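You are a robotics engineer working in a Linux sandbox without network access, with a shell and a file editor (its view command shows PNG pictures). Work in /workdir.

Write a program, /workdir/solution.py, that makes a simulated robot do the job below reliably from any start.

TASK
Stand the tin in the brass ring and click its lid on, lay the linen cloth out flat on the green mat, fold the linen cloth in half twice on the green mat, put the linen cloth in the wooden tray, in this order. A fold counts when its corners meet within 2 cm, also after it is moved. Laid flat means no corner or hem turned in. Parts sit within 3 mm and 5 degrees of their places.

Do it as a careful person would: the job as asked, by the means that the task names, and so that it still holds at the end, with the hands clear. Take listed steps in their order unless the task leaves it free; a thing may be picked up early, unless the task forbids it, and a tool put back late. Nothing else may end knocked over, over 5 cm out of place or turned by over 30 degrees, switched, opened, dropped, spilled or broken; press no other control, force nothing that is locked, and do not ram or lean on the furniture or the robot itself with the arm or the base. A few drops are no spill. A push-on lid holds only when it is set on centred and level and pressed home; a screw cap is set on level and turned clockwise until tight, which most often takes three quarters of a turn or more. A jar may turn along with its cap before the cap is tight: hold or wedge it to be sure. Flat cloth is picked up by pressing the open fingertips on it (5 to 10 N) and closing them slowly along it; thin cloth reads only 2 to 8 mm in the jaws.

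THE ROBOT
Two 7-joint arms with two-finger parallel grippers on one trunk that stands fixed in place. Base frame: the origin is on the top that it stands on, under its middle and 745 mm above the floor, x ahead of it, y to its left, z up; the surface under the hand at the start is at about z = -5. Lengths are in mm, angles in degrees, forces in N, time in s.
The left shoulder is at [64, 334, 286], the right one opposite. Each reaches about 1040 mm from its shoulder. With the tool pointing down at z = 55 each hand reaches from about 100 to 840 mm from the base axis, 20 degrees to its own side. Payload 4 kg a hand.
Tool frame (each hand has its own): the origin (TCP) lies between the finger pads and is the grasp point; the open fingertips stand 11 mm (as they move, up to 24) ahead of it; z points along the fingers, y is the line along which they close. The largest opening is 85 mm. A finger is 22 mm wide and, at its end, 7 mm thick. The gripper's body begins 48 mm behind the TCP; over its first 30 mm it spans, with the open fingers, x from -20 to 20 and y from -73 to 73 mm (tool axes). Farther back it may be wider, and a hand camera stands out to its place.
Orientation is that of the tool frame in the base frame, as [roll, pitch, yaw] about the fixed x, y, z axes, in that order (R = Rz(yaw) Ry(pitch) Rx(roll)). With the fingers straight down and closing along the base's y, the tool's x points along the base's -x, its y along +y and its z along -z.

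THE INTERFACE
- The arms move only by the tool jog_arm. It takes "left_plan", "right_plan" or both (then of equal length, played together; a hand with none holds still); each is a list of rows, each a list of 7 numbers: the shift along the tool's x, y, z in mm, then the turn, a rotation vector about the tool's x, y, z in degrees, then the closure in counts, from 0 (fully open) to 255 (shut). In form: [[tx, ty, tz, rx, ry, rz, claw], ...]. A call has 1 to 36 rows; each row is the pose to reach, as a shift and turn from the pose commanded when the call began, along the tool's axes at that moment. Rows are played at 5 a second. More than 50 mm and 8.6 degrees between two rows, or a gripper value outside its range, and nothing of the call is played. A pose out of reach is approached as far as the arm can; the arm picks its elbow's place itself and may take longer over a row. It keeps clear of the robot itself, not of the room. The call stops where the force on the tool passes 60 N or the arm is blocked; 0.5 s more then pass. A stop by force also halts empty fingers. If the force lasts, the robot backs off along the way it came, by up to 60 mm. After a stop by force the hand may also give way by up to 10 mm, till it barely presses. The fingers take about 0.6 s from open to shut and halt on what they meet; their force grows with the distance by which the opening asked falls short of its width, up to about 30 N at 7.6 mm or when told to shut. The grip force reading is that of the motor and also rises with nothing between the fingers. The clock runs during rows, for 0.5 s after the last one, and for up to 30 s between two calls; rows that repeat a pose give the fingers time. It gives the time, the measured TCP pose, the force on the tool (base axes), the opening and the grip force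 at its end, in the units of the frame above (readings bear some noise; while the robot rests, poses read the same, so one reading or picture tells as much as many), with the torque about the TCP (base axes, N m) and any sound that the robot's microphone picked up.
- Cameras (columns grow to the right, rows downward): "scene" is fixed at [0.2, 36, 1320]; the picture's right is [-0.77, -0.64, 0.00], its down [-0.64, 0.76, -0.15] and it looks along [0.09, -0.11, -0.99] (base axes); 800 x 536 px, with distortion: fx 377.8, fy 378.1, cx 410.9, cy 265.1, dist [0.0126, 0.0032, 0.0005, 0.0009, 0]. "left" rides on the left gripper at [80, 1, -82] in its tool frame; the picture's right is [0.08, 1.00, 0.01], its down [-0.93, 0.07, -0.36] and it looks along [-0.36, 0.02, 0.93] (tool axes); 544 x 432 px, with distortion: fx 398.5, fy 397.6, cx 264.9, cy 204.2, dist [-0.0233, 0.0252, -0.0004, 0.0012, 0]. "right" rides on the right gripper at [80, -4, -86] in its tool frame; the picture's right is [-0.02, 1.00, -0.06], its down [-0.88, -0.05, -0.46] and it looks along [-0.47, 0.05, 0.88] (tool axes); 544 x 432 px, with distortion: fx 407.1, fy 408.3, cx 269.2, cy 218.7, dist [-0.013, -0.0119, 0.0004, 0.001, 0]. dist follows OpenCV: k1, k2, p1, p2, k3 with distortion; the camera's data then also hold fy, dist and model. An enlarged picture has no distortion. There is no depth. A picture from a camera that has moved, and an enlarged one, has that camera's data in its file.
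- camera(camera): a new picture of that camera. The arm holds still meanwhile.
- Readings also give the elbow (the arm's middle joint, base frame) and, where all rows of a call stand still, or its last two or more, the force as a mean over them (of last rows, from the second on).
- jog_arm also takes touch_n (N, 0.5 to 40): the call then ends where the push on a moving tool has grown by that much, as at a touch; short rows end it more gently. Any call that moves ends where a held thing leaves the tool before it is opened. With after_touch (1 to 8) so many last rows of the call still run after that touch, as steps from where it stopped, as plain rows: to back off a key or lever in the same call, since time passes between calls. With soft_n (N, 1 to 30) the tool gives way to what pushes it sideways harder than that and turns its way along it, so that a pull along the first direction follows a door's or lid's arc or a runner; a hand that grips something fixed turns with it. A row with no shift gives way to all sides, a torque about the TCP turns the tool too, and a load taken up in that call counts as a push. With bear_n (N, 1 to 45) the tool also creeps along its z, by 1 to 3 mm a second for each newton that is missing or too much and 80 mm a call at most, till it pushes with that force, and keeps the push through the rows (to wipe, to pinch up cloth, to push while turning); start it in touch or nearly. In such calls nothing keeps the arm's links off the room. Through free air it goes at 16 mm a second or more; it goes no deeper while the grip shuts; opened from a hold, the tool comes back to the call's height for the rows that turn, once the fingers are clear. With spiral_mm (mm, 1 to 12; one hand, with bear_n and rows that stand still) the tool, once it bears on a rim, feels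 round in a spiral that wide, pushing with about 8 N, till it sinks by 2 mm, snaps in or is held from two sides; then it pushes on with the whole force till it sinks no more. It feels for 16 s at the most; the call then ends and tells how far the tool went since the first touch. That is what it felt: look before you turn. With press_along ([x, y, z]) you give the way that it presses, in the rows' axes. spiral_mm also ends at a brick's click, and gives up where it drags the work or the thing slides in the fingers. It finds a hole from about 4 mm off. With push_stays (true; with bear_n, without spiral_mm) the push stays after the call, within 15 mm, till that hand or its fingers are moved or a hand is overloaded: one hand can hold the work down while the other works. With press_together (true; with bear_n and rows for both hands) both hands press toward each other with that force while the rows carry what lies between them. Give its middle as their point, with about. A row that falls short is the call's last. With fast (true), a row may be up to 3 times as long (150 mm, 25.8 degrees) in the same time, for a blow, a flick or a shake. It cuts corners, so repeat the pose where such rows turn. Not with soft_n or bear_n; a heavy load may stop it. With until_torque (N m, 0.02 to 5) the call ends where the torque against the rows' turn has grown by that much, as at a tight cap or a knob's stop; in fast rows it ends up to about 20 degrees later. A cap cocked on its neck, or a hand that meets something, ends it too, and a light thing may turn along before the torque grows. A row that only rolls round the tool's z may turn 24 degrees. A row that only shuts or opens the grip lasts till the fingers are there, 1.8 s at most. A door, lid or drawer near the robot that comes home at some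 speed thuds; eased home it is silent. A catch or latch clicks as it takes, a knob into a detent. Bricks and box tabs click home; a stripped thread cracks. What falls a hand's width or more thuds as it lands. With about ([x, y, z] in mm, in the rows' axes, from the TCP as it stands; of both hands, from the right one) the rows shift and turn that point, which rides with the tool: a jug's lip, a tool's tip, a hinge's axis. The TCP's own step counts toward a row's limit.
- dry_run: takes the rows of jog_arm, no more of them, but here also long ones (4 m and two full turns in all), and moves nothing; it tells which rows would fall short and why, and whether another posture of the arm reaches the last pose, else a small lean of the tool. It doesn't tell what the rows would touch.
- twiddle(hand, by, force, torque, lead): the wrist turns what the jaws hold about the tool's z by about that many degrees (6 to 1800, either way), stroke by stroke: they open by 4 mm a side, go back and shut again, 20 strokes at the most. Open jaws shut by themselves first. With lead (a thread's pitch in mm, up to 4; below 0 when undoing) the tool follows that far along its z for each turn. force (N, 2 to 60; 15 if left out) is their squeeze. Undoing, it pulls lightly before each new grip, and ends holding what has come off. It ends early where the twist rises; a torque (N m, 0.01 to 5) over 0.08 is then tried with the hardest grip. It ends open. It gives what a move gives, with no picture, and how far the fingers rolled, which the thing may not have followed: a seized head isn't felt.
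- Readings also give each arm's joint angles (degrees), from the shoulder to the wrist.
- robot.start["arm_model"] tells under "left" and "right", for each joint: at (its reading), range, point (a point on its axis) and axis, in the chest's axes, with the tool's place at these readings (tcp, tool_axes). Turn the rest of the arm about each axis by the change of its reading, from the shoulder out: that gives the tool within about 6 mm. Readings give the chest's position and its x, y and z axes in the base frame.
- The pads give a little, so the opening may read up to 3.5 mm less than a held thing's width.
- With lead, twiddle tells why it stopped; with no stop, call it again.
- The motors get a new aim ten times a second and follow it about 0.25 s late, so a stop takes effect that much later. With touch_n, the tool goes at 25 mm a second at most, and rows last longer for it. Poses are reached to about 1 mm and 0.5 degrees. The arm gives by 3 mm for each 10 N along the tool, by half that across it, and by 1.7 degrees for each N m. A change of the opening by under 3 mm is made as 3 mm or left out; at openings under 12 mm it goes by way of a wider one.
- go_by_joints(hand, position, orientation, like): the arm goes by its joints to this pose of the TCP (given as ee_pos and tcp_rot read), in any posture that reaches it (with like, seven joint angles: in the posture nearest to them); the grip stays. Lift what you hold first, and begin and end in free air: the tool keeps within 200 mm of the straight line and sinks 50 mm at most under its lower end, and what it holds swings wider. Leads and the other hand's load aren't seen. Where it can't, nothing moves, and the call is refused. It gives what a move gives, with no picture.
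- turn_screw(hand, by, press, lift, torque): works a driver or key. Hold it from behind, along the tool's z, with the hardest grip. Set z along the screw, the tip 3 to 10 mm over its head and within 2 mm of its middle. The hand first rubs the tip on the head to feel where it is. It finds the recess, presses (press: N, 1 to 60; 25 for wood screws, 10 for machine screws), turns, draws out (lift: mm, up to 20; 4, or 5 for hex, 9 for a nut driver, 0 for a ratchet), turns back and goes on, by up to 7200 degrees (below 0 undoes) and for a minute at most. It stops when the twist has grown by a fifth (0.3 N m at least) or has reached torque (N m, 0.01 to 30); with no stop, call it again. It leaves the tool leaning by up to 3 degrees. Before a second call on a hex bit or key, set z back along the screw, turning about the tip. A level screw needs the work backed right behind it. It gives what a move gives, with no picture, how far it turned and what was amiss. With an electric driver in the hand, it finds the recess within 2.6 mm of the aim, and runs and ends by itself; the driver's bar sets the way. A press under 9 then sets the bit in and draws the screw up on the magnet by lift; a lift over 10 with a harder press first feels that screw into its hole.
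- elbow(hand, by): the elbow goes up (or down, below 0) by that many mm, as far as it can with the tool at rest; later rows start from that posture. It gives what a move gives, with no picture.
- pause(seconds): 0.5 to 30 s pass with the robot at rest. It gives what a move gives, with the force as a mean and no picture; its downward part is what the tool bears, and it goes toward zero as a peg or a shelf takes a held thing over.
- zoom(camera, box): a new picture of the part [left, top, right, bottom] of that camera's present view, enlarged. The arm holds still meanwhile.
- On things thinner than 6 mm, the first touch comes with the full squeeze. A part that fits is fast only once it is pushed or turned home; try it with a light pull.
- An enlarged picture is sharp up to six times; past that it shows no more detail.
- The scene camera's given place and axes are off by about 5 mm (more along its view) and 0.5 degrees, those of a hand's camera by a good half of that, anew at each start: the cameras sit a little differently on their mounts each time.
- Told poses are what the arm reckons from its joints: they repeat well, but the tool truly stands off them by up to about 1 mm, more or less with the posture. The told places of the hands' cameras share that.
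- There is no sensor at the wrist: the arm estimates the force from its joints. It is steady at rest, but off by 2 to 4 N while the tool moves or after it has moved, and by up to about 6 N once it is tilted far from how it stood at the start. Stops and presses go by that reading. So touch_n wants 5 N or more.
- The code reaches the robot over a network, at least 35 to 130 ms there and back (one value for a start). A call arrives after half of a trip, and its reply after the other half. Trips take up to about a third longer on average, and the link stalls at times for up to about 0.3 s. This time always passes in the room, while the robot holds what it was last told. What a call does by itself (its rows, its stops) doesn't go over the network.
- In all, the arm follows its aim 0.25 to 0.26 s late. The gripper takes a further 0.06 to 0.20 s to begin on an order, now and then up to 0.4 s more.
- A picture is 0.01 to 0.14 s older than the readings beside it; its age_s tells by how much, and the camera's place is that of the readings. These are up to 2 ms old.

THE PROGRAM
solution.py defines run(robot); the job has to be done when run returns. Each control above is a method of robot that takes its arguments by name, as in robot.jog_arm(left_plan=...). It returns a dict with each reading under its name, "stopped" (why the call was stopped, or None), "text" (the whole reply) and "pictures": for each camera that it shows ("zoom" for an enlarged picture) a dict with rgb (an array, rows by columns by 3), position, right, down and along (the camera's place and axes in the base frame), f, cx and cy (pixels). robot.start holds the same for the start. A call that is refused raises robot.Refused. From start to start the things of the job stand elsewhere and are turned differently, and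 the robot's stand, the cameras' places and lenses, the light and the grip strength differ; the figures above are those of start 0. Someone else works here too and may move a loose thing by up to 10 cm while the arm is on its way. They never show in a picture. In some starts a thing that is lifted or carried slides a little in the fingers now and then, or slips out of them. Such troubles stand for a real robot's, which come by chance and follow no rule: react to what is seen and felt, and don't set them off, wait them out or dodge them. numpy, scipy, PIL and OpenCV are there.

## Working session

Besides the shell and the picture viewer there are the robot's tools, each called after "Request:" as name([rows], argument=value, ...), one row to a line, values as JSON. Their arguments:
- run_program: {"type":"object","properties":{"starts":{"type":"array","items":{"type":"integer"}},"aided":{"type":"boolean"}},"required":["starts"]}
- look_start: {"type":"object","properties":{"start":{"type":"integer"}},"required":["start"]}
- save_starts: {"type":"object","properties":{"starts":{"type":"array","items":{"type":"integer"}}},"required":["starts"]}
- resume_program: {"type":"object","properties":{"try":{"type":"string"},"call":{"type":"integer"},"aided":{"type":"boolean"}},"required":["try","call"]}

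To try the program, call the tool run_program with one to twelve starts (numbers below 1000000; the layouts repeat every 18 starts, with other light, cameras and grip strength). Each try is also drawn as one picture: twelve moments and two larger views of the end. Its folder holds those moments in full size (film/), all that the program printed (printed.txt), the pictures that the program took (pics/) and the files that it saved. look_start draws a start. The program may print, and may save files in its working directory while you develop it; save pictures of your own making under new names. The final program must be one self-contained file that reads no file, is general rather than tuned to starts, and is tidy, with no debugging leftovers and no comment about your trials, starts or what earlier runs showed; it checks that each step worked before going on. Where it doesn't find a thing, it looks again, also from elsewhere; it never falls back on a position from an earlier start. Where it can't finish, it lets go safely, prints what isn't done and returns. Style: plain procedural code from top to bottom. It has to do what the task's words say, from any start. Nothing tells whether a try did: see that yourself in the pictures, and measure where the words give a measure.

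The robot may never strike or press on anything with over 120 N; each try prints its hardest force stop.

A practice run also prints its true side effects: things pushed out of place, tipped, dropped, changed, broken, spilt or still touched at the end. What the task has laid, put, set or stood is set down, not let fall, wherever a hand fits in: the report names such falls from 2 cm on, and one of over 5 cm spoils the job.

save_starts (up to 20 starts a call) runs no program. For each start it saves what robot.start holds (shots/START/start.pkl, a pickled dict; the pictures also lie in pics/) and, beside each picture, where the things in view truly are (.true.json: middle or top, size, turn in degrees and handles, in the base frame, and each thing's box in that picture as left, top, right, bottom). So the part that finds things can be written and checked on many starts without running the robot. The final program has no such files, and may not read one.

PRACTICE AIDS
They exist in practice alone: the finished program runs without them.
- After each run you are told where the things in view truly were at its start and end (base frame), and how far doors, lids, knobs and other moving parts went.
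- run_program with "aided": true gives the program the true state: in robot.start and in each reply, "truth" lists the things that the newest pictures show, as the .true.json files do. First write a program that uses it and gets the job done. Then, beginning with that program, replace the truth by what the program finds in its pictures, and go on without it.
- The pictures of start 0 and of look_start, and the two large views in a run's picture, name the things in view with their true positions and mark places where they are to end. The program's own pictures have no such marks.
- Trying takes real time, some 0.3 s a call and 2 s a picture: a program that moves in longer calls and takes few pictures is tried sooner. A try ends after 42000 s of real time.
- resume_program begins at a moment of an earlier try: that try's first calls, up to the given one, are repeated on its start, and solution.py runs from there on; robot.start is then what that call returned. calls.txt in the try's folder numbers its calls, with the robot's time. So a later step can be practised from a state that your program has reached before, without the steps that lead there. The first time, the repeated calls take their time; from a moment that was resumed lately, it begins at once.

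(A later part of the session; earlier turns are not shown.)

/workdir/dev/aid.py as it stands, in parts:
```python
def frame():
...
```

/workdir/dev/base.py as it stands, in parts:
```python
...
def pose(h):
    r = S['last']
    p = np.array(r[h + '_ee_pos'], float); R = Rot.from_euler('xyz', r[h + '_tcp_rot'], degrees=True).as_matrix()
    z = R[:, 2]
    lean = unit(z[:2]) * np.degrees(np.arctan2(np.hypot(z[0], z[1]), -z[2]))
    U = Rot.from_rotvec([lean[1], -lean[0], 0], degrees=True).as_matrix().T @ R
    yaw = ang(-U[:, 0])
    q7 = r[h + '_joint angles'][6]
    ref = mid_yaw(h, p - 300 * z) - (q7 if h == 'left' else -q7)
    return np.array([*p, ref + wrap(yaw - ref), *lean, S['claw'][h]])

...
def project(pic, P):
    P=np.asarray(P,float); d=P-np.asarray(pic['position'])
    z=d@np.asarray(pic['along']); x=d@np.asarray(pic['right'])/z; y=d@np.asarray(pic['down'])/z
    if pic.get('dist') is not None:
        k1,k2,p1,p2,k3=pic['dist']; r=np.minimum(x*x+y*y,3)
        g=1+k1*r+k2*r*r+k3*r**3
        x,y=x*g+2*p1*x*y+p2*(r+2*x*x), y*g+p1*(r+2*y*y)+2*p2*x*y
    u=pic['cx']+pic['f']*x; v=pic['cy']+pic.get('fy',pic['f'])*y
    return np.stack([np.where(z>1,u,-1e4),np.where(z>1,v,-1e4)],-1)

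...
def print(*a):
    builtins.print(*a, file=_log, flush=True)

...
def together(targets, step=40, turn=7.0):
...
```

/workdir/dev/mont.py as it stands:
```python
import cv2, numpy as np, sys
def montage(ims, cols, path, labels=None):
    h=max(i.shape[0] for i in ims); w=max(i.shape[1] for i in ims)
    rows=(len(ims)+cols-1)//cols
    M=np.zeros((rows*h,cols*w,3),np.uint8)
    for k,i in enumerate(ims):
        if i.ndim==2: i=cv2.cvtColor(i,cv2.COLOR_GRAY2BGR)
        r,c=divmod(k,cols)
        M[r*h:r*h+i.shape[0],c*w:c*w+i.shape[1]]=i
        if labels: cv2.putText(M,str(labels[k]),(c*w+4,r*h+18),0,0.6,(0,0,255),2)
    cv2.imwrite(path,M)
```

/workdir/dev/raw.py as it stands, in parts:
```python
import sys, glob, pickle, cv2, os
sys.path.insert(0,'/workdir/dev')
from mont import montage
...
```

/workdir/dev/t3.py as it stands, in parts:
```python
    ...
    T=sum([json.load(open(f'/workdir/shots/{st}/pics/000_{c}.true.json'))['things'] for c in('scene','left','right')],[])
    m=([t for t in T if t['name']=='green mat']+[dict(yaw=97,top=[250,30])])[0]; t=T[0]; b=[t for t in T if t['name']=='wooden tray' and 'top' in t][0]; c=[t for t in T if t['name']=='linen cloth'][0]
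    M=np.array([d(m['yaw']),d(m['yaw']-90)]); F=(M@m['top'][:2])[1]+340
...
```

View /workdir/out/m1.png

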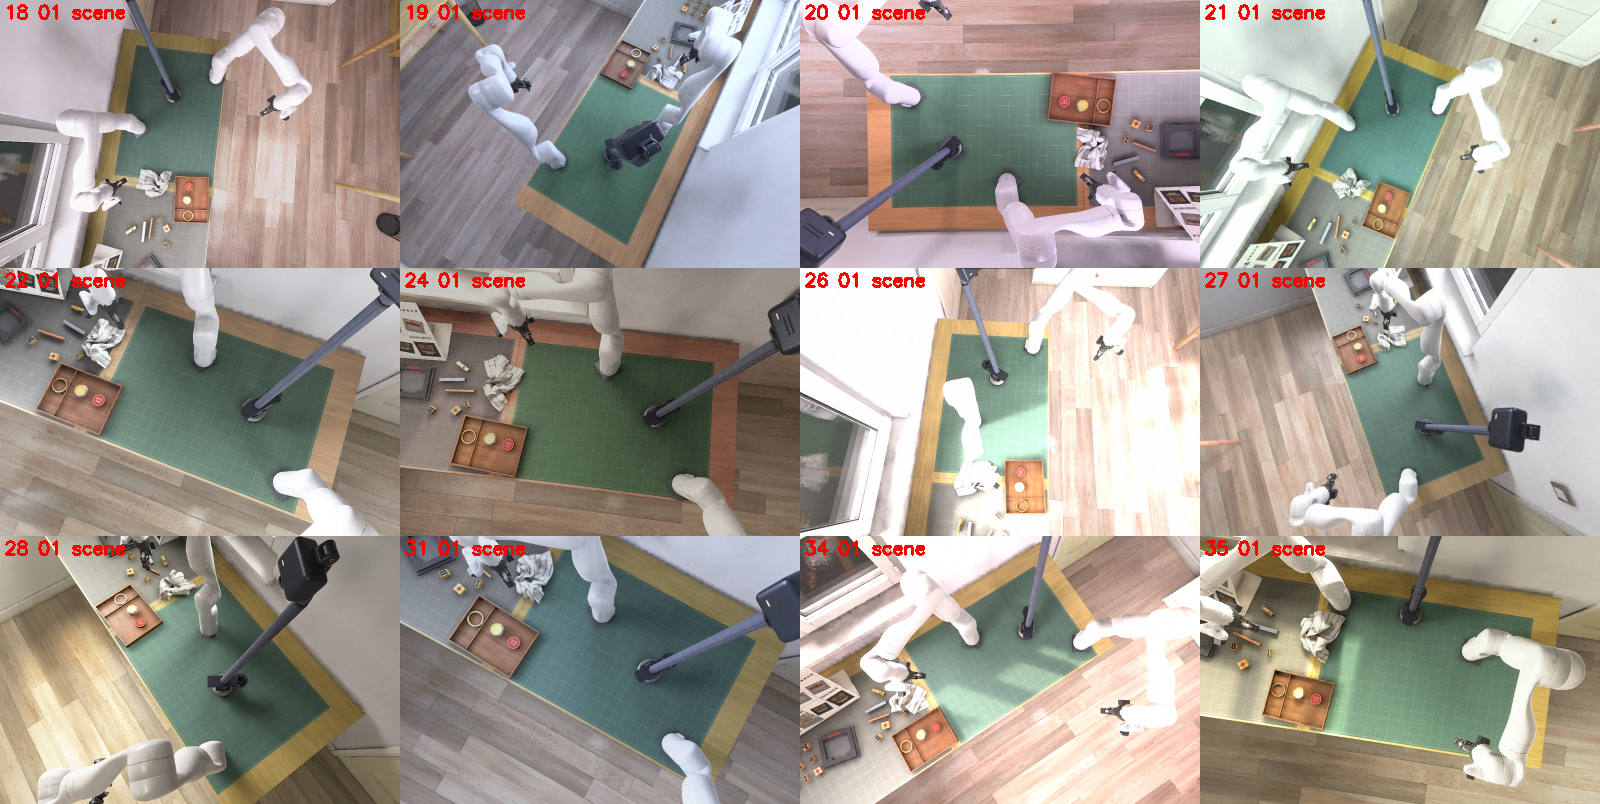

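```bash
mkdir -p /workdir/src; cd /workdir; cat > src/a_core.py <<'E'
"""Stand the tin in the ring and click its lid on, spread the cloth, fold it twice and lay it in the tray.

A pose is an array [x, y, z, yaw, lean x, lean y, claw] in the base frame. The lean is the way and the
angle by which the fingers point off the vertical; the jaws close across the direction of the yaw.
On the table, `u` runs along the mat away from the tray and `v` across it toward its free front edge.
"""
import cv2
import numpy as np
from scipy import ndimage
from scipy.optimize import least_squares
from scipy.spatial.transform import Rotation

HANDS = ('left', 'right')
FOOT = {'left': np.array([60., 330.]), 'right': np.array([60., -330.])}
SHOULDER_Z, UPPER_ARM, FOREARM, WRIST_TO_TCP = 286., 421., 314.5, 309.5

S = {}  # what is known at present about the robot and the table


class GiveUp(Exception):
    """A step could not be brought to its end."""


# ---------------------------------------------------------------- geometry

def length(v):
    return float(np.linalg.norm(v))


def unit(v):
    return np.asarray(v, float) / (length(v) + 1e-12)


def heading(v):
    return float(np.degrees(np.arctan2(v[1], v[0])))


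def way(angle):
    return np.stack([np.cos(np.radians(angle)), np.sin(np.radians(angle))], -1)


def wrap(angle, period=360.):
    return (angle + period / 2) % period - period / 2


def cross(a, b):
    return a[..., 0] * b[..., 1] - a[..., 1] * b[..., 0]


def lifted(xy, z):
    xy = np.asarray(xy, float)
    return np.concatenate([xy, np.full(xy.shape[:-1] + (1,), z)], -1)


def spot(along, out):
    """The point that lies `along` the mat and `out` beyond its front edge."""
    return S['u'] * along + S['v'] * (S['front'] + out)


def tool_axes(q):
    turn = Rotation.from_rotvec([q[5], -q[4], 0], degrees=True) * Rotation.from_euler('z', q[3], degrees=True)
    return turn.as_matrix() @ np.diag([-1., 1., -1.])


def claw(opening):
    return float(np.clip((85 - opening) * 3, 0, 255))


def tip_ahead(opening):
    """How far the fingertips stand ahead of the TCP."""
    return float(np.interp(opening, [0, 20, 35, 50, 70, 85], [23.9, 23.7, 22.6, 20.6, 16.3, 11]))


def tip_pose(xy, height, yaw, opening, lean=(0, 0)):
    """The pose with the fingertips round xy and their lowest edge at this height over the mat."""
    q = np.array([0, 0, 0, yaw, *lean, claw(opening)], float)
    axes = tool_axes(q)
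    z = S['z0'] + height + 11 * abs(axes[2, 0]) + (opening / 2 + 7) * abs(axes[2, 1])
    q[:3] = lifted(xy, z) - axes[:, 2] * tip_ahead(opening)
    return q


def tip_place(q):
    return (q[:3] + tool_axes(q)[:, 2] * tip_ahead(85 - q[6] / 3))[:2]


def wrist(q):
    return q[:3] - WRIST_TO_TCP * tool_axes(q)[:, 2]


def middle_yaw(hand, xy):
    """The yaw at which the last joint is in the middle of its range."""
    return heading(np.asarray(xy[:2]) - FOOT[hand]) + 180


def posture(hand, q):
    """The joint angles for a pose with the elbow straight up, or None if it is out of reach."""
    w = wrist(q) - lifted(FOOT[hand], SHOULDER_Z)
    a, b, d = UPPER_ARM, FOREARM, length(w)
    if not a - b < d < a + b:
        return None
    elbow = 180 - np.degrees(np.arccos((a * a + b * b - d * d) / (2 * a * b)))
    shoulder = np.degrees(np.arctan2(length(w[:2]), w[2]) - np.arccos((a * a + d * d - b * b) / (2 * a * d)))
    forearm = Rotation.from_euler('ZY', [heading(w), shoulder + elbow], degrees=True)
    rest = forearm.inv() * Rotation.from_matrix(tool_axes(q) @ np.diag([-1, -1, 1]))
    j5, j6, j7 = rest.as_euler('ZYZ', degrees=True)
    side = -1 if hand == 'left' else 1
    return np.array([side * heading(w), shoulder, 0, elbow, -side * j5, j6, -side * j7])


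def in_reach(hand, q):
    j = posture(hand, q)
    return (j is not None and j[1] > -20 and 18 < j[3] < 142 and 8 < j[5] < 113 and abs(j[4]) < 150
            and abs(j[6]) < 162 and abs(q[3] - middle_yaw(hand, wrist(q))) < 185)


# ---------------------------------------------------------------- moving the arms

def pose(hand):
    """The measured pose, with the yaw unwound by the last joint and the claw as last ordered."""
    reply = S['reply']
    place = np.array(reply[hand + '_ee_pos'], float)
    axes = Rotation.from_euler('xyz', reply[hand + '_tcp_rot'], degrees=True).as_matrix()
    z = axes[:, 2]
    lean = unit(z[:2]) * np.degrees(np.arctan2(length(z[:2]), -z[2]))
    upright = Rotation.from_rotvec([lean[1], -lean[0], 0], degrees=True).as_matrix().T @ axes
    joints = reply[hand + '_joint angles']
    wound = (joints[6] + wrap(joints[4]) * np.cos(np.radians(joints[5]))) * (1 if hand == 'left' else -1)
    guess = middle_yaw(hand, place - WRIST_TO_TCP * z) - wound
    return np.array([*place, guess + wrap(heading(-upright[:, 0]) - guess), *lean, S['claw'][hand]])


def opening(hand):
    return S['reply'][hand + '_width']


def changed(q, xy=None, height=None, rise=0, opening=None):
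    """A copy of a pose, or of a hand's present pose, with some of its parts changed."""
    q = pose(q) if isinstance(q, str) else q.copy()
    if xy is not None:
        q[:2] = xy
    if height is not None:
        q[2] = S['z0'] + height
    if opening is not None:
        q[6] = claw(opening)
    q[2] += rise
    return q


def play(paths, **options):
    """Play a list of poses for one hand or both, a pose a row. Returns why it stopped early, or None."""
    count = max(map(len, paths.values()))
    begin = {hand: changed(hand, rise=-S['pressed'][hand]) for hand in paths}
    for first in range(0, count, 36):
        plans = {}
        for hand, path in paths.items():
            part = [path[min(k, len(path) - 1)] for k in range(first, min(count, first + 36))]
            back = tool_axes(begin[hand]).T
            plans[hand + '_plan'] = [
                np.r_[back @ (q - begin[hand])[:3],
                      Rotation.from_matrix(back @ tool_axes(q)).as_rotvec(degrees=True),
                      np.clip(q[6], 0, 255)].tolist() for q in part]
            begin[hand] = part[-1]
            S['claw'][hand] = part[-1][6]
        S['reply'] = S['robot'].jog_arm(**plans, **options)
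        log_reply()
        stopped = S['reply']['stopped']
        for hand in paths:
            short = pose(hand)[2] - begin[hand][2]
            S['pressed'][hand] = short if .4 < short < 15 and not stopped and 'bear_n' not in options else 0
        if stopped:
            return stopped
    return None


def in_step(targets, step, turn):
    """Rows through the way points, such that the hands pass their way points together."""
    now = {hand: changed(hand, rise=-S['pressed'][hand]) for hand in targets[0]}
    paths = {hand: [] for hand in now}
    for target in targets:
        shifts = {hand: target[hand] - now[hand] for hand in now}
        rows = max(max(length(d[:3]) / step, (abs(d[3]) + length(d[4:6])) / turn) for d in shifts.values())
        rows = int(rows) + 1
        for hand in now:
            paths[hand] += [now[hand] + shifts[hand] * (k + 1) / rows for k in range(rows)]
        now = target
    return paths


def move(hand, *points, step=35, **options):
    return play(in_step([{hand: q} for q in points], step, 7), **options)


def carry(targets, step=30):
    """Move through way points ({hand: pose} each) with rounded corners and gentle starts and stops."""
    paths = in_step(targets, step, 7)
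    for hand, path in paths.items():
        padded = np.array([changed(hand, rise=-S['pressed'][hand])] * 4 + path + [path[-1]] * 4)
        paths[hand] = [padded[k:k + 5].mean(0) for k in range(len(padded) - 4)]
    return play(paths)


def rise(hand, height=140):
    for _ in range(2):
        if pose(hand)[2] < S['z0'] + height - 15:
            move(hand, changed(hand, height=height))


def jump(hand, q):
    """Take an empty hand through free air to a pose, in the arm's standard posture."""
    joints = posture(hand, q)
    if joints is None:
        raise GiveUp('a pose is out of the %s arm\'s reach' % hand)
    rise(hand)
    angles = Rotation.from_matrix(tool_axes(q)).as_euler('xyz', degrees=True)
    try:
        S['reply'] = S['robot'].go_by_joints(hand=hand, position=q[:3].tolist(), orientation=angles.tolist(),
                                             like=joints.tolist())
        log_reply()
    except S['robot'].Refused:
        log('   refused', hand, q.round(), sys.exc_info()[1])
        move(hand, q)
    if abs(S['claw'][hand] - q[6]) > 1:
        play({hand: [np.r_[pose(hand)[:6], q[6]]]})


def touch_down(hand, q, beyond=8, force=5):
    """Go down onto the pose, and a little beyond it, until something is felt."""
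    return move(hand, changed(q, rise=-beyond), step=2, touch_n=force) is not None


def park(hand):
    xy = np.array([450., 400.]) if hand == 'left' else FOOT[hand] + way(heading(-S['u']) + 25) * 470
    middle = middle_yaw(hand, xy)
    if length(pose(hand)[:2] - xy) > 30:
        jump(hand, np.array([*xy, 230, np.clip(pose(hand)[3], middle - 90, middle + 90), 0, 0, 0]))


E
cat > src/b_vision.py <<'E'
# ---------------------------------------------------------------- pictures

def reframed(picture, origin, axes):
    """The picture with its camera's place and axes carried out of the frame given."""
    turned = {key: axes @ picture[key] for key in ('right', 'down', 'along')}
    return dict(picture, position=origin + axes @ picture['position'], **turned)


def with_mount_error(shot, error):
    """A hand camera's picture, with the camera shifted and turned on its bracket."""
    axes = tool_axes(shot['pose'])
    turn = Rotation.from_rotvec(axes @ error[3:], degrees=True).as_matrix()
    return reframed(shot, shot['position'] + axes @ error[:3] - turn @ shot['position'], turn)


def snap():
    """A new picture from the right hand's camera."""
    reply = S['robot'].camera(camera='right')
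    shot = with_mount_error(dict(reply['pictures']['right'], pose=pose('right')), S['mount error'])
    log_shot(shot, reply)
    return shot


def view_pose(xy, height, yaw):
    """A pose of the right hand whose camera looks at xy from about straight above, or None."""
    mount = S['mount']
    ray = unit(mount['along'] - .12 * mount['down'])
    q = np.array([0, 0, 0, yaw, 0, 0, 0.])
    aim = tool_axes(q) @ ray
    upright = -unit(aim[:2]) * np.degrees(np.arccos(-aim[2]))
    for slant in (0, 4, -4, 8, -8, 12, -12, 16, -16, 20, -20, 25, -25, 30):
        q[4:6] = upright + unit(xy - FOOT['right']) * slant
        aim = tool_axes(q) @ ray
        q[:3] = lifted(xy, S['z0']) + aim * height / aim[2] - tool_axes(q) @ mount['position']
        if in_reach('right', q):
            return q
    return None


def look_at(xy, height, turn=0):
    """Take the right hand's camera over xy, its picture's top toward the mat's front, and take a picture."""
    for extra in (0, -20, 20, -45, 45, -90):
        q = view_pose(xy, height, heading(-S['v']) % 360 + turn + extra)
        if q is not None:
            if length((pose('right') - q)[:6]) > 3 or S['claw']['right']:
                jump('right', q)
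            return snap()
    raise GiveUp('the camera cannot be taken to where it has to look')


def project(picture, points):
    d = np.asarray(points, float) - picture['position']
    depth = np.maximum(d @ picture['along'], 1)
    x, y = d @ picture['right'] / depth, d @ picture['down'] / depth
    if picture.get('dist') is not None:
        k1, k2, p1, p2, k3 = picture['dist']
        r = np.minimum(x * x + y * y, 3)
        grown = 1 + k1 * r + k2 * r * r + k3 * r ** 3
        x, y = x * grown + 2 * p1 * x * y + p2 * (r + 2 * x * x), y * grown + p1 * (r + 2 * y * y) + 2 * p2 * x * y
    return np.stack([picture['cx'] + picture['f'] * x, picture['cy'] + picture.get('fy', picture['f']) * y], -1)


def sample(picture, xy, z):
    """The logarithm of the colours at a 2D array of points on a level plane, and which of them are in view."""
    pixels = np.float32(project(picture, lifted(xy, z)))
    seen = ((pixels > 1) & (pixels < np.array(picture['rgb'].shape[1::-1]) - 2)).all(-1)
    rgb = cv2.remap(np.float32(picture['rgb']), pixels, None, cv2.INTER_LINEAR, borderMode=cv2.BORDER_REPLICATE)
    return np.log(rgb + 8), seen


def shadow(picture, points, z):
    """Where points appear on the level plane z."""
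    eye, points = np.asarray(picture['position']), np.asarray(points, float)
    return (eye + (points - eye) * ((eye[2] - z) / np.maximum(eye[2] - points[..., 2], 20))[..., None])[..., :2]


def covered(view, points):
    """The cells of a plan view inside the convex hull of these points."""
    cells = np.clip((np.asarray(points) - view['grid'][0, 0]) / view['step'], -9000, 9000)
    mask = np.zeros(view['seen'].shape, np.uint8)
    return cv2.fillConvexPoly(mask, cv2.convexHull(np.int32(np.round(cells))), 1) > 0


def cells(view, points):
    ij = np.int32(np.round((np.asarray(points) - view['grid'][0, 0]) / view['step']))
    ij = np.clip(ij, 0, len(view['grid']) - 1)
    return ij[..., 1], ij[..., 0]


def plan_view(picture, middle, half, z, step=1):
    """The picture redrawn as seen from straight above, with its own hand's fingers counted as not seen."""
    ticks = np.arange(-half, half + 1, step, dtype=float)
    grid = np.stack(np.meshgrid(ticks, ticks), -1) + middle
    colour, seen = sample(picture, grid, z)
    view = dict(picture=picture, grid=grid, step=step, z=z, colour=blur(colour, .8), seen=seen)
    if 'pose' in picture:
        q = picture['pose']
        for side in (-1, 1):
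            finger = np.array([[x, side * y, d] for x in (-15, 15) for y in (39, 66) for d in (-50, 14)])
            view['seen'] &= ~covered(view, shadow(picture, q[:3] + finger @ tool_axes(q).T, z))
    return view


def blur(image, sigma):
    return cv2.GaussianBlur(np.float32(image), (0, 0), sigma)


def grown(mask, by):
    """The mask widened by so many cells, or narrowed if that is below zero."""
    if by < 0:
        return ~grown(~mask, -by)
    return cv2.distanceTransform(np.uint8(~mask), cv2.DIST_L2, 5) <= by


def largest(mask):
    count, labels, stats, _ = cv2.connectedComponentsWithStats(np.uint8(mask))
    return labels == 1 + np.argmax(stats[1:, cv2.CC_STAT_AREA]) if count > 1 else mask


def outline(view, mask):
    """The outline of a mask, anticlockwise, with a point at every step."""
    points = max(cv2.findContours(np.uint8(mask), cv2.RETR_EXTERNAL, cv2.CHAIN_APPROX_NONE)[0], key=len)[:, 0]
    if cv2.contourArea(points, True) < 0:
        points = points[::-1]
    points = ndimage.gaussian_filter1d(np.float64(points), 1.2, axis=0, mode='wrap')
    points = np.vstack([points, points[:1]])
    run = np.r_[0, np.cumsum(np.linalg.norm(np.diff(points, axis=0), axis=1))]
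    even = np.stack([np.interp(np.arange(run[-1]), run, points[:, k]) for k in (0, 1)], -1)
    return view['grid'][0, 0] + even * view['step']


def fit_rectangle(points, angles, slack):
    """The rectangle whose sides run through most outline points: (middle, angle, size, share of points on it)."""
    middle, best = (points.min(0) + points.max(0)) / 2, None
    for angle in angles:
        sides, share = [], 0
        for normal in way(angle + np.array([0, 180, 90, 270])):
            reach = (points - middle) @ normal
            votes = ndimage.gaussian_filter1d(np.float64(np.bincount(np.int32(reach[reach > 10] + .5))), slack,
                                              mode='constant')
            sides.append(np.argmax(votes))
            share += votes.max() * 2.5 * slack / len(points)
        if best is None or share > best[3]:
            shift = way(angle) * (sides[0] - sides[1]) / 2 + way(angle + 90) * (sides[2] - sides[3]) / 2
            best = middle + shift, angle, np.array([sides[0] + sides[1], sides[2] + sides[3]], float), share
    return best


def corners_of(middle, angle, size):
    halves = np.array([[1, 1], [-1, 1], [-1, -1], [1, -1]]) * size / 2
    return middle + halves @ way(np.array([angle, angle + 90]))


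# ---------------------------------------------------------------- the mat, the tray and the round things

GREEN = np.float32([-.65, 1, -.35])

# For each round thing: the usual height of its top over the mat and the mix of colours in which it stands out.
ROUND = {'ring': (18, np.float32([-1, 2, 0])), 'tin': (36, np.float32([0, 1, 0])), 'lid': (18, np.float32([1, -1.5, .5]))}
TRAY_FLOOR, TRAY_RIM, TRAY_WALL = 6, 24, 6.5


def find_round(name, picture):
    """Where the ring, the tin or the lid appears at its usual height: (xy, radius), or None."""
    height, mix = ROUND[name]
    z = S['z0'] + height
    middle = shadow(picture, picture['position'] + picture['along'] * 100, z)
    view = plan_view(picture, middle, int(min(.9 * (picture['position'][2] - z), 380)), z, 1.5)
    image = view['colour'] @ mix

    def around(radius):
        return np.array([np.roll(image, -np.int32(np.round(d[::-1] * radius / 1.5)), (0, 1))
                         for d in way(np.arange(0, 360, 22.5))])

    best = 0
    inside = grown(view['seen'], -20)
    for radius in (27, 29.5, 32, 34.5) if name == 'ring' else (24.5, 27, 29.5):
        if name == 'ring':
            steps = around(radius) - np.maximum(around(radius - 6), around(radius + 6))
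        else:
            steps = np.minimum(around(radius - 5), around(radius - 9) + .2) - around(radius + 5)
        score = np.sort(steps, 0)[2:7].mean(0) * inside
        if score.max() > best:
            best, xy, found = score.max(), view['grid'][np.unravel_index(score.argmax(), score.shape)], radius
    log('    round', name, round(float(best), 2))
    return fit_circle(name, picture, xy, found) if best > .14 else None


def fit_circle(name, picture, xy, radius):
    """Fit the ring's bright top, the tin's rim or the circle that is printed on the lid."""
    rays = way(np.arange(0, 360, 5.))
    share = .85 if name == 'lid' else 1
    radius *= share
    for span in (4, .8):
        radii = radius + np.arange(-18, 18, .1)
        colour, _ = sample(picture, xy + rays[:, None] * radii[:, None], S['z0'] + ROUND[name][0])
        sigma, order = {'ring': (25, 2), 'tin': (7, 1), 'lid': (7, 2)}[name]
        profile = colour @ ROUND['ring'][1] if name == 'ring' else colour[..., 1]
        answer = -ndimage.gaussian_filter1d(profile - profile.mean(), sigma, axis=1, order=order, truncate=5)
        answer = np.sqrt(np.maximum(answer, 0))
        ticks = np.linspace(-span, span, 17)
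        trials = np.stack(np.meshgrid(ticks, ticks, ticks), -1).reshape(-1, 3)
        columns = np.int32(180.5 + 10 * (trials[:, :2] @ rays.T + trials[:, 2:]))
        best = trials[answer[np.arange(len(rays)), columns].sum(1).argmax()]
        xy, radius = xy + best[:2], radius + best[2]
    return xy, radius / share


def find_mat(picture):
    """The green mat's rectangle in the scene camera's picture, or None."""
    view = plan_view(picture, np.array([150., -50.]), 900, S['z0'], 3)
    green = view['colour'] @ GREEN
    low, high = np.percentile(green[view['seen']], [40, 93])
    mask = largest(grown(grown(view['seen'] & (green > .55 * low + .45 * high), -2), 2))
    if mask.sum() * 9 < 150000:
        return None
    mask = grown(mask, 40) & view['seen'] & (green > .55 * low + .45 * high)
    mask = grown(grown(grown(mask, -4), 24), -20)
    middle, angle, size, _ = fit_rectangle(outline(view, mask), np.arange(0, 90, .5), 4)
    if size[0] < size[1]:
        angle, size = angle + 90, size[::-1]
    return middle, angle, size


def find_tray(picture, ring):
    """The rectangle of the tray's rim: the patch of wood in which the ring stands."""
    view = plan_view(picture, ring, 340, S['z0'] + TRAY_RIM)
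    tint = view['colour'] @ np.float32([[1, 0], [-1, 1], [0, -1]])
    away = np.linalg.norm(view['grid'] - ring, axis=-1)
    wood = np.median(tint[(away > 40) & (away < 60)], axis=0)
    mask = view['seen'] & (np.linalg.norm((tint - wood) * [1, .6], axis=-1) < .16)
    mask |= view['seen'] & (tint[..., 0] > wood[0])
    mask = largest(grown(grown(ndimage.binary_fill_holes(grown(mask, 2) | (away < 38)), -52), 50))
    if mask.sum() < 30000:
        return None
    middle, angle, size, share = fit_rectangle(outline(view, mask), np.arange(0, 90, .5), 1.5)
    if size[0] < size[1]:
        angle, size = angle + 90, size[::-1]
    if way(angle) @ (middle - ring) < 0:
        angle += 180
    log('    tray', middle.round(), angle, size, round(share, 2), round(size[0] / 2 - way(angle) @ (middle - ring)))
    ring_to_end = size[0] / 2 - way(angle) @ (middle - ring)
    return (middle, angle, size) if 30 < ring_to_end < 56 and 1.2 < size[0] / size[1] < 1.42 else None


E
cat > src/z_dev.py <<'E'
import sys, pickle, time, os
_log = open('log.txt', 'a') if not os.environ.get('OFFLINE') else sys.stdout
_t0 = time.time()
def log(*a):
    if not os.environ.get('QUIET'): print(*[np.round(x, 1).tolist() if isinstance(x, np.ndarray) else round(float(x), 2) if isinstance(x, (float, np.floating)) else x for x in a], file=_log, flush=True)
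def log_reply():
    r = S['reply']
    extra = {k: v for k, v in r.items() if not k.startswith(('left_', 'right_', 'chest')) and k not in ('text', 'clock', 'truth', 'pictures') and v and 'joints allow' not in k}
    if extra and not (len(extra) == 1 and 'as much as was asked' in str(extra)): log('   !', r['clock'], str(extra)[:260])
def log_hand(tag, *hands):
    r = S['reply']
    for h in hands or HANDS:
        log(tag, h[0], 't', r['clock'], 'rt %.0f' % (time.time() - _t0), 'call', S['robot'].calls, pose(h), 'F', r[h + '_ft_force'], 'w', r[h + '_width'], r[h + '_grip_force'], 'J', np.round(r[h + '_joint angles']).astype(int).tolist())
def log_shot(shot, reply):
    S['n'] = S.get('n', 0) + 1
    S['truth'] = reply.get('truth', [])
    state = {k: v for k, v in S.items() if k not in ('robot', 'mount', 'reply')}
    state['mount'] = {k: v for k, v in S['mount'].items() if k != 'rgb'}; state['reply'] = {k: v for k, v in S['reply'].items() if k != 'pictures'}
    pickle.dump(dict(pic=shot, tag=S.get('tag', ''), S=state, call=S['robot'].calls, last=dict(truth=S['truth'])), open('snap%02d.pkl' % S['n'], 'wb'))
    log('  snap', S['n'], S.get('tag', ''), 'call', S['robot'].calls, 't', S['reply']['clock'])
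def log_tag(t): S['tag'] = t
def truth(name, key='centre'):
    for t in S.get('truth', []):
        if t['name'] == name and key in t: return t
def log_truth(*names):
    for n in names:
        t = truth(n)
        if t: log('    TRUE', n, {k: v for k, v in t.items() if k not in ('name', 'box', 'corners')})
class Counted:
    def __init__(self, robot): self.robot = robot; self.calls = 0; self.start = robot.start; self.Refused = robot.Refused
    def __getattr__(self, name):
        def call(**kw):
            self.calls += 1
            return getattr(self.robot, name)(**kw)
        return call
E
cat > dev/lib.py <<'E'
import os,glob,json,sys
os.environ['OFFLINE']='1'
sys.path.insert(0,'/workdir/dev')
from mont import montage
for _f in sorted(glob.glob('/workdir/src/*.py')): exec(compile(open(_f).read(),_f,'exec'))
def things(st):
    return sum([json.load(open(f'/workdir/shots/{st%18}/pics/000_{c}.true.json'))['things'] for c in('scene','left','right')],[])+[dict(name='green mat',top=[240,153,-4],size=[960,680],yaw=102)]
def thing(st,name,key='centre'): return [t for t in things(st) if t['name']==name and key in t][0]
def load(f):
    d=pickle.load(open(f,'rb')); S.update(d['S']); pic=d['pic']
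    for k in ('position','right','down','along'): pic[k]=np.asarray(pic[k],float)
    if 'pose' not in pic and d.get('cam')=='right':
        S['reply']=d['last']; S['claw']={'left':0,'right':0}; pic['pose']=pose('right')
    d['start']=int(f.split('start')[1].split('/')[0]); d['label']=f.split('start')[1].replace('/snap',' ')[:-4]
    return d
def snaps(pat,tags=None):
    for f in sorted(glob.glob(f'/workdir/runs/{pat}/snap*.pkl')):
        d=load(f)
        if tags is None or d['tag'] in tags.split(','): yield d
def bgr(view): return np.uint8(np.clip(np.exp(view['colour'])-8,0,255))[...,::-1].copy()
E
cat > dev/t5.py <<'E'
from lib import *
S['z0']=-4
pics=[(s,pickle.load(open(f'/workdir/shots/{s}/start.pkl','rb'))['pictures']['scene']) for s in range(18)]+[(d['start'],d['pic']) for d in snaps('020*','scene')]
S['z0']=-4
for s,p in pics:
    r=find_mat(p); m=thing(s,'green mat','top')
    print(s, None if r is None else ((r[0]-m['top'][:2]).round().tolist(), float(r[1]-m['yaw']), r[2].tolist()),end='; ')
print()
L=[]
import lib; lib.log=lambda *a:L.append(a)
for d in snaps('020*','tray,close,heap'):
    out=[]; L.clear(); t=time.time()
    for n,tn in (('ring',None),('tin','wax tin'),('lid','tin lid')):
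        r=find_round(n,d['pic'])
        if r: out.append(f"{n} {L[-1][2]} {(r[0]-(thing(d['start'],tn)['centre'][:2] if tn else 0)).round(1)} d={2*r[1]:.1f}"+(f"/{thing(d['start'],tn)['size'][0]:.0f}" if tn else ''))
        else: out.append(f'{n} none {L[-1][2]}')
        if n=='ring' and r and d['tag']=='tray':
            tr=find_tray(d['pic'],r[0]); T=thing(d['start'],'wooden tray'); a=L[-1]
            out.append(f"TRAY {tr is not None} {a[1]-T['centre'][:2]} {a[2]-T['yaw']} {a[3]-T['size'][:2]} {a[4:]}")
    print(d['label'],d['tag'],' | '.join(out))
print(time.time()-t)
E
cd dev; python3 t5.py
```

```text
0 ([-20.0, 39.0], 0.0, [900.0, 677.0]); 1 ([-35.0, -39.0], 0.0, [955.0, 576.0]); 2 ([9.0, -1.0], 0.0, [952.0, 675.0]); 3 ([-38.0, 28.0], -0.5, [861.0, 681.0]); 4 ([-80.0, 24.0], 4.0, [991.0, 598.0]); 5 ([-19.0, -18.0], 0.5, [960.0, 604.0]); 6 ([-3.0, 20.0], 0.5, [950.0, 669.0]); 7 ([-21.0, 13.0], 0.0, [927.0, 663.0]); 8 ([6.0, 15.0], -0.5, [922.0, 677.0]); 9 ([6.0, 8.0], 0.5, [962.0, 682.0]); 10 ([-10.0, -7.0], 0.5, [954.0, 678.0]); 11 ([-65.0, -10.0], 0.5, [893.0, 573.0]); 12 ([-10.0, -4.0], -0.5, [952.0, 637.0]); 13 ([-15.0, 30.0], 0.5, [852.0, 675.0]); 14 ([-46.0, 40.0], 0.0, [879.0, 680.0]); 15 ([-18.0, 22.0], 1.0, [893.0, 683.0]); 16 ([-89.0, 12.0], 0.0, [1072.0, 795.0]); 17 ([-0.0, 44.0], 1.0, [863.0, 675.0]); 18 ([-20.0, 25.0], 0.0, [903.0, 687.0]); 19 ([-6.0, 15.0], -0.5, [944.0, 671.0]); 20 ([1.0, -6.0], 1.0, [958.0, 682.0]); 21 ([-136.0, 16.0], 0.0, [980.0, 798.0]); 22 ([-5.0, -5.0], -0.5, [963.0, 682.0]); 24 ([-4.0, 7.0], 0.0, [953.0, 675.0]); 26 ([-17.0, 47.0], -0.5, [852.0, 680.0]); 27 ([3.0, 3.0], 0.5, [960.0, 681.0]); 28 ([-13.0, -4.0], 0.5, [968.0, 690.0]); 31 ([11.0, -7.0], 0.5, [965.0, 686.0]); 34 ([5.0, 5.0], 0.0, [947.0, 676.0]); 35 ([2.0, 9.0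], 0.0, [842.0, 688.0]); 
18 02 heap ring none 0.0 | tin none 0.14 | lid 0.33 [ 3.9 -5.8] d=54.9/55
18 03 tray ring 0.76 [ 747.2 -370.7] d=59.8 | TRAY True [7. 0.] 0.5 [-4. -3.] (np.float64(0.73), 40) | tin 0.58 [ 6.5 -1. ] d=52.6/53 | lid 0.41 [ 7.3 -1.5] d=54.6/55
18 04 close ring 0.79 [ 744.4 -370.5] d=59.4 | tin 0.61 [ 4.  -1.9] d=51.2/53 | lid 0.45 [ 5.3 -1.9] d=54.6/55
18 05 close ring 0.79 [ 735.9 -368. ] d=58.6 | tin 0.61 [-3.6 -0. ] d=51.2/53 | lid 0.44 [-3.   0.3] d=54.9/55
20 02 heap ring 0.73 [ 677.1 -436.5] d=64.2 | tin 0.44 [-1.8 -5.2] d=59.4/57 | lid 0.28 [-1.2 -4.4] d=63.5/59
20 03 tray ring 0.65 [ 679.8 -433.8] d=64.2 | TRAY True [ 2. -1.] 0.5 [-3. -3.] (np.float64(0.61), 44) | tin 0.55 [ 1.9 -1. ] d=57.2/57 | lid 0.29 [ 113.  -164.6] d=63.6/59
20 04 close ring 0.75 [ 679.5 -434. ] d=63.6 | tin 0.55 [ 1.5 -2.1] d=55.8/57 | lid 0.31 [ 1.4 -1.6] d=59.4/59
20 05 close ring 0.75 [ 675.3 -430.8] d=63.8 | tin 0.5 [-2.4  1.1] d=55.8/57 | lid 0.29 [-2.9  1.6] d=59.4/59
21 02 heap ring none 0.01 | tin none 0.14 | lid 0.35 [3.5 3.7] d=55.9/55
21 03 tray ring 0.67 [ 762.8 -228.4] d=59.8 | TRAY True [-1.  6.] 0.0 [-5. -3.] (np.float64(0.68), 40) | tin 0.52 [-0.8  5.2] d=53.4/54 | lid 0.4 [-0.4  4.8] d=55.6/55
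21 04 close ring 0.78 [ 762.2 -230.9] d=59.2 | tin 0.58 [-0.6  1.8] d=51.8/54 | lid 0.42 [0.2 2.2] d=55.6/55
22 02 heap ring none 0.0 | tin 0.47 [1.5 0.2] d=59.6/57 | lid 0.31 [2.2 0.7] d=62.1/59
22 03 tray ring 0.58 [ 699.4 -544.1] d=64.0 | TRAY True [2. 4.] 0.0 [0. 0.] (np.float64(0.7), 44) | tin 0.59 [1.5 3.5] d=57.0/57 | lid 0.35 [0.3 3.9] d=59.4/59
22 04 close ring 0.61 [ 699.5 -544.7] d=64.0 | tin 0.57 [1.3 2.3] d=56.0/57 | lid 0.34 [0.6 3.9] d=59.6/59
22 05 close ring 0.59 [ 695.4 -548.8] d=64.0 | tin 0.55 [-2.6 -1.5] d=56.0/57 | lid 0.34 [-3.5 -0.3] d=59.6/59
24 02 heap ring none 0.0 | tin none 0.13 | lid 0.23 [-0.6 -8.4] d=50.3/57
24 03 tray ring 0.6 [ 811.8 -367.4] d=61.4 | TRAY True [2. 2.] 0.0 [-4. -3.] (np.float64(0.62), 42) | tin 0.45 [2.3 2.1] d=54.2/55 | lid 0.42 [1.4 0.2] d=56.5/57
24 04 close ring 0.75 [ 810.2 -367.8] d=60.6 | tin 0.41 [1.  0.4] d=52.6/55 | lid 0.4 [ 1.  -0.6] d=56.5/57
26 02 heap ring none 0.0 | tin none 0.1 | lid 0.35 [-9.2 -6.7] d=54.2/55
26 03 tray ring 0.5 [ 587.7 -563.8] d=59.2 | TRAY True [-2. -6.] 0.0 [-9. -7.] (np.float64(0.68), 40) | tin 0.54 [-1. -5.] d=52.6/54 | lid 0.47 [-1.  -6.4] d=54.4/55
26 04 close ring 0.64 [ 587.1 -562. ] d=58.2 | tin 0.48 [-1.1 -5. ] d=50.6/54 | lid 0.49 [-0.  -6.6] d=53.7/55
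26 05 close ring 0.62 [ 589.1 -551.8] d=57.8 | tin 0.5 [0.9 4.4] d=50.6/54 | lid 0.47 [2.1 3.8] d=54.2/55
27 02 heap ring none 0.0 | tin 0.53 [ 3.2 -2.5] d=50.8/54 | lid 0.43 [ 2.6 -2.1] d=55.7/55
27 03 tray ring 0.57 [ 629.7 -552.5] d=61.2 | TRAY True [4. 0.] 0.5 [0. 1.] (np.float64(0.59), 42) | tin 0.58 [ 3.5 -0.4] d=54.0/54 | lid 0.46 [2.7 0.1] d=56.1/55
27 04 close ring 0.65 [ 629.1 -551.9] d=61.0 | tin 0.6 [ 2.5 -0.4] d=52.6/54 | lid 0.45 [1.9 1.3] d=56.3/55
27 05 close ring 0.66 [ 623.  -551.8] d=60.4 | tin 0.57 [-2.8 -0.7] d=52.8/54 | lid 0.43 [-4.1  1.3] d=56.9/55
28 02 heap ring none 0.0 | tin none 0.12 | lid none 0.06
28 03 tray ring 0.58 [ 543.5 -523.6] d=62.0 | TRAY True [-2.  2.] -0.5 [-5. -3.] (np.float64(0.7), 42) | tin 0.56 [-2.2  1.6] d=54.8/56 | lid 0.28 [ 120.  -155.7] d=64.8/57
28 04 close ring 0.66 [ 543.3 -523.5] d=61.4 | tin 0.57 [-2.2  0.5] d=53.2/56 | lid 0.28 [-1.2  0.4] d=57.1/57
28 05 close ring 0.65 [ 548.2 -525. ] d=61.4 | tin 0.55 [ 2.4 -1. ] d=53.2/56 | lid 0.27 [ 3.8 -1.2] d=57.1/57
31 02 heap ring none 0.0 | tin 0.14 [-187.6 -116.9] d=62.8/57 | lid 0.45 [ 2.4 -1.1] d=58.5/58
31 03 tray ring 0.58 [ 572.6 -557.2] d=63.0 | TRAY True [2. 1.] 0.0 [-4. -3.] (np.float64(0.72), 43) | tin 0.62 [2.6 0.5] d=56.0/57 | lid 0.45 [2.6 0.5] d=58.2/58
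31 04 close ring 0.69 [ 571.7 -558. ] d=62.4 | tin 0.63 [ 1.6 -1.3] d=54.8/57 | lid 0.47 [ 2.4 -0.9] d=58.2/58
31 05 close ring 0.7 [ 569.4 -556.2] d=62.6 | tin 0.6 [-0.8  0.4] d=54.6/57 | lid 0.47 [-0.1  0.8] d=58.2/58
34 02 heap ring none 0.0 | tin 0.61 [-6.5 -0.4] d=55.6/55 | lid 0.32 [-2.5  1.2] d=55.9/56
34 03 tray ring 0.64 [ 699.8 -655.2] d=60.4 | TRAY True [-2.  1.] -0.5 [-6. -5.] (np.float64(0.74), 41) | tin 0.67 [-2.2  0.5] d=53.4/55 | lid 0.34 [-1.9 -0.1] d=55.6/56
34 04 close ring 0.78 [ 698.2 -654.9] d=59.6 | tin 0.7 [-3.5 -0.4] d=51.8/55 | lid 0.36 [-2.5 -1. ] d=55.4/56
35 02 heap ring none 0.01 | tin 0.25 [-372.    36.8] d=50.8/51 | lid 0.4 [-7.6 -2.4] d=55.6/53
35 03 tray ring 0.31 [ 551. -440.] d=55.8 | TRAY True [-1.  0.] 0.5 [-12.  -9.] (np.float64(0.65), 37) | tin 0.51 [0.4 0. ] d=49.2/51 | lid 0.48 [-0.  -1.6] d=51.6/53
35 04 close ring 0.44 [ 549.  -438.4] d=54.6 | tin 0.49 [-1.8 -0.7] d=47.2/51 | lid 0.5 [-1.4 -3.3] d=50.6/53
35 05 close ring 0.42 [ 554.1 -439.4] d=54.6 | tin 0.45 [ 3.  -1.6] d=47.4/51 | lid 0.51 [ 3.8 -4.3] d=50.6/53
0.15145111083984375
```

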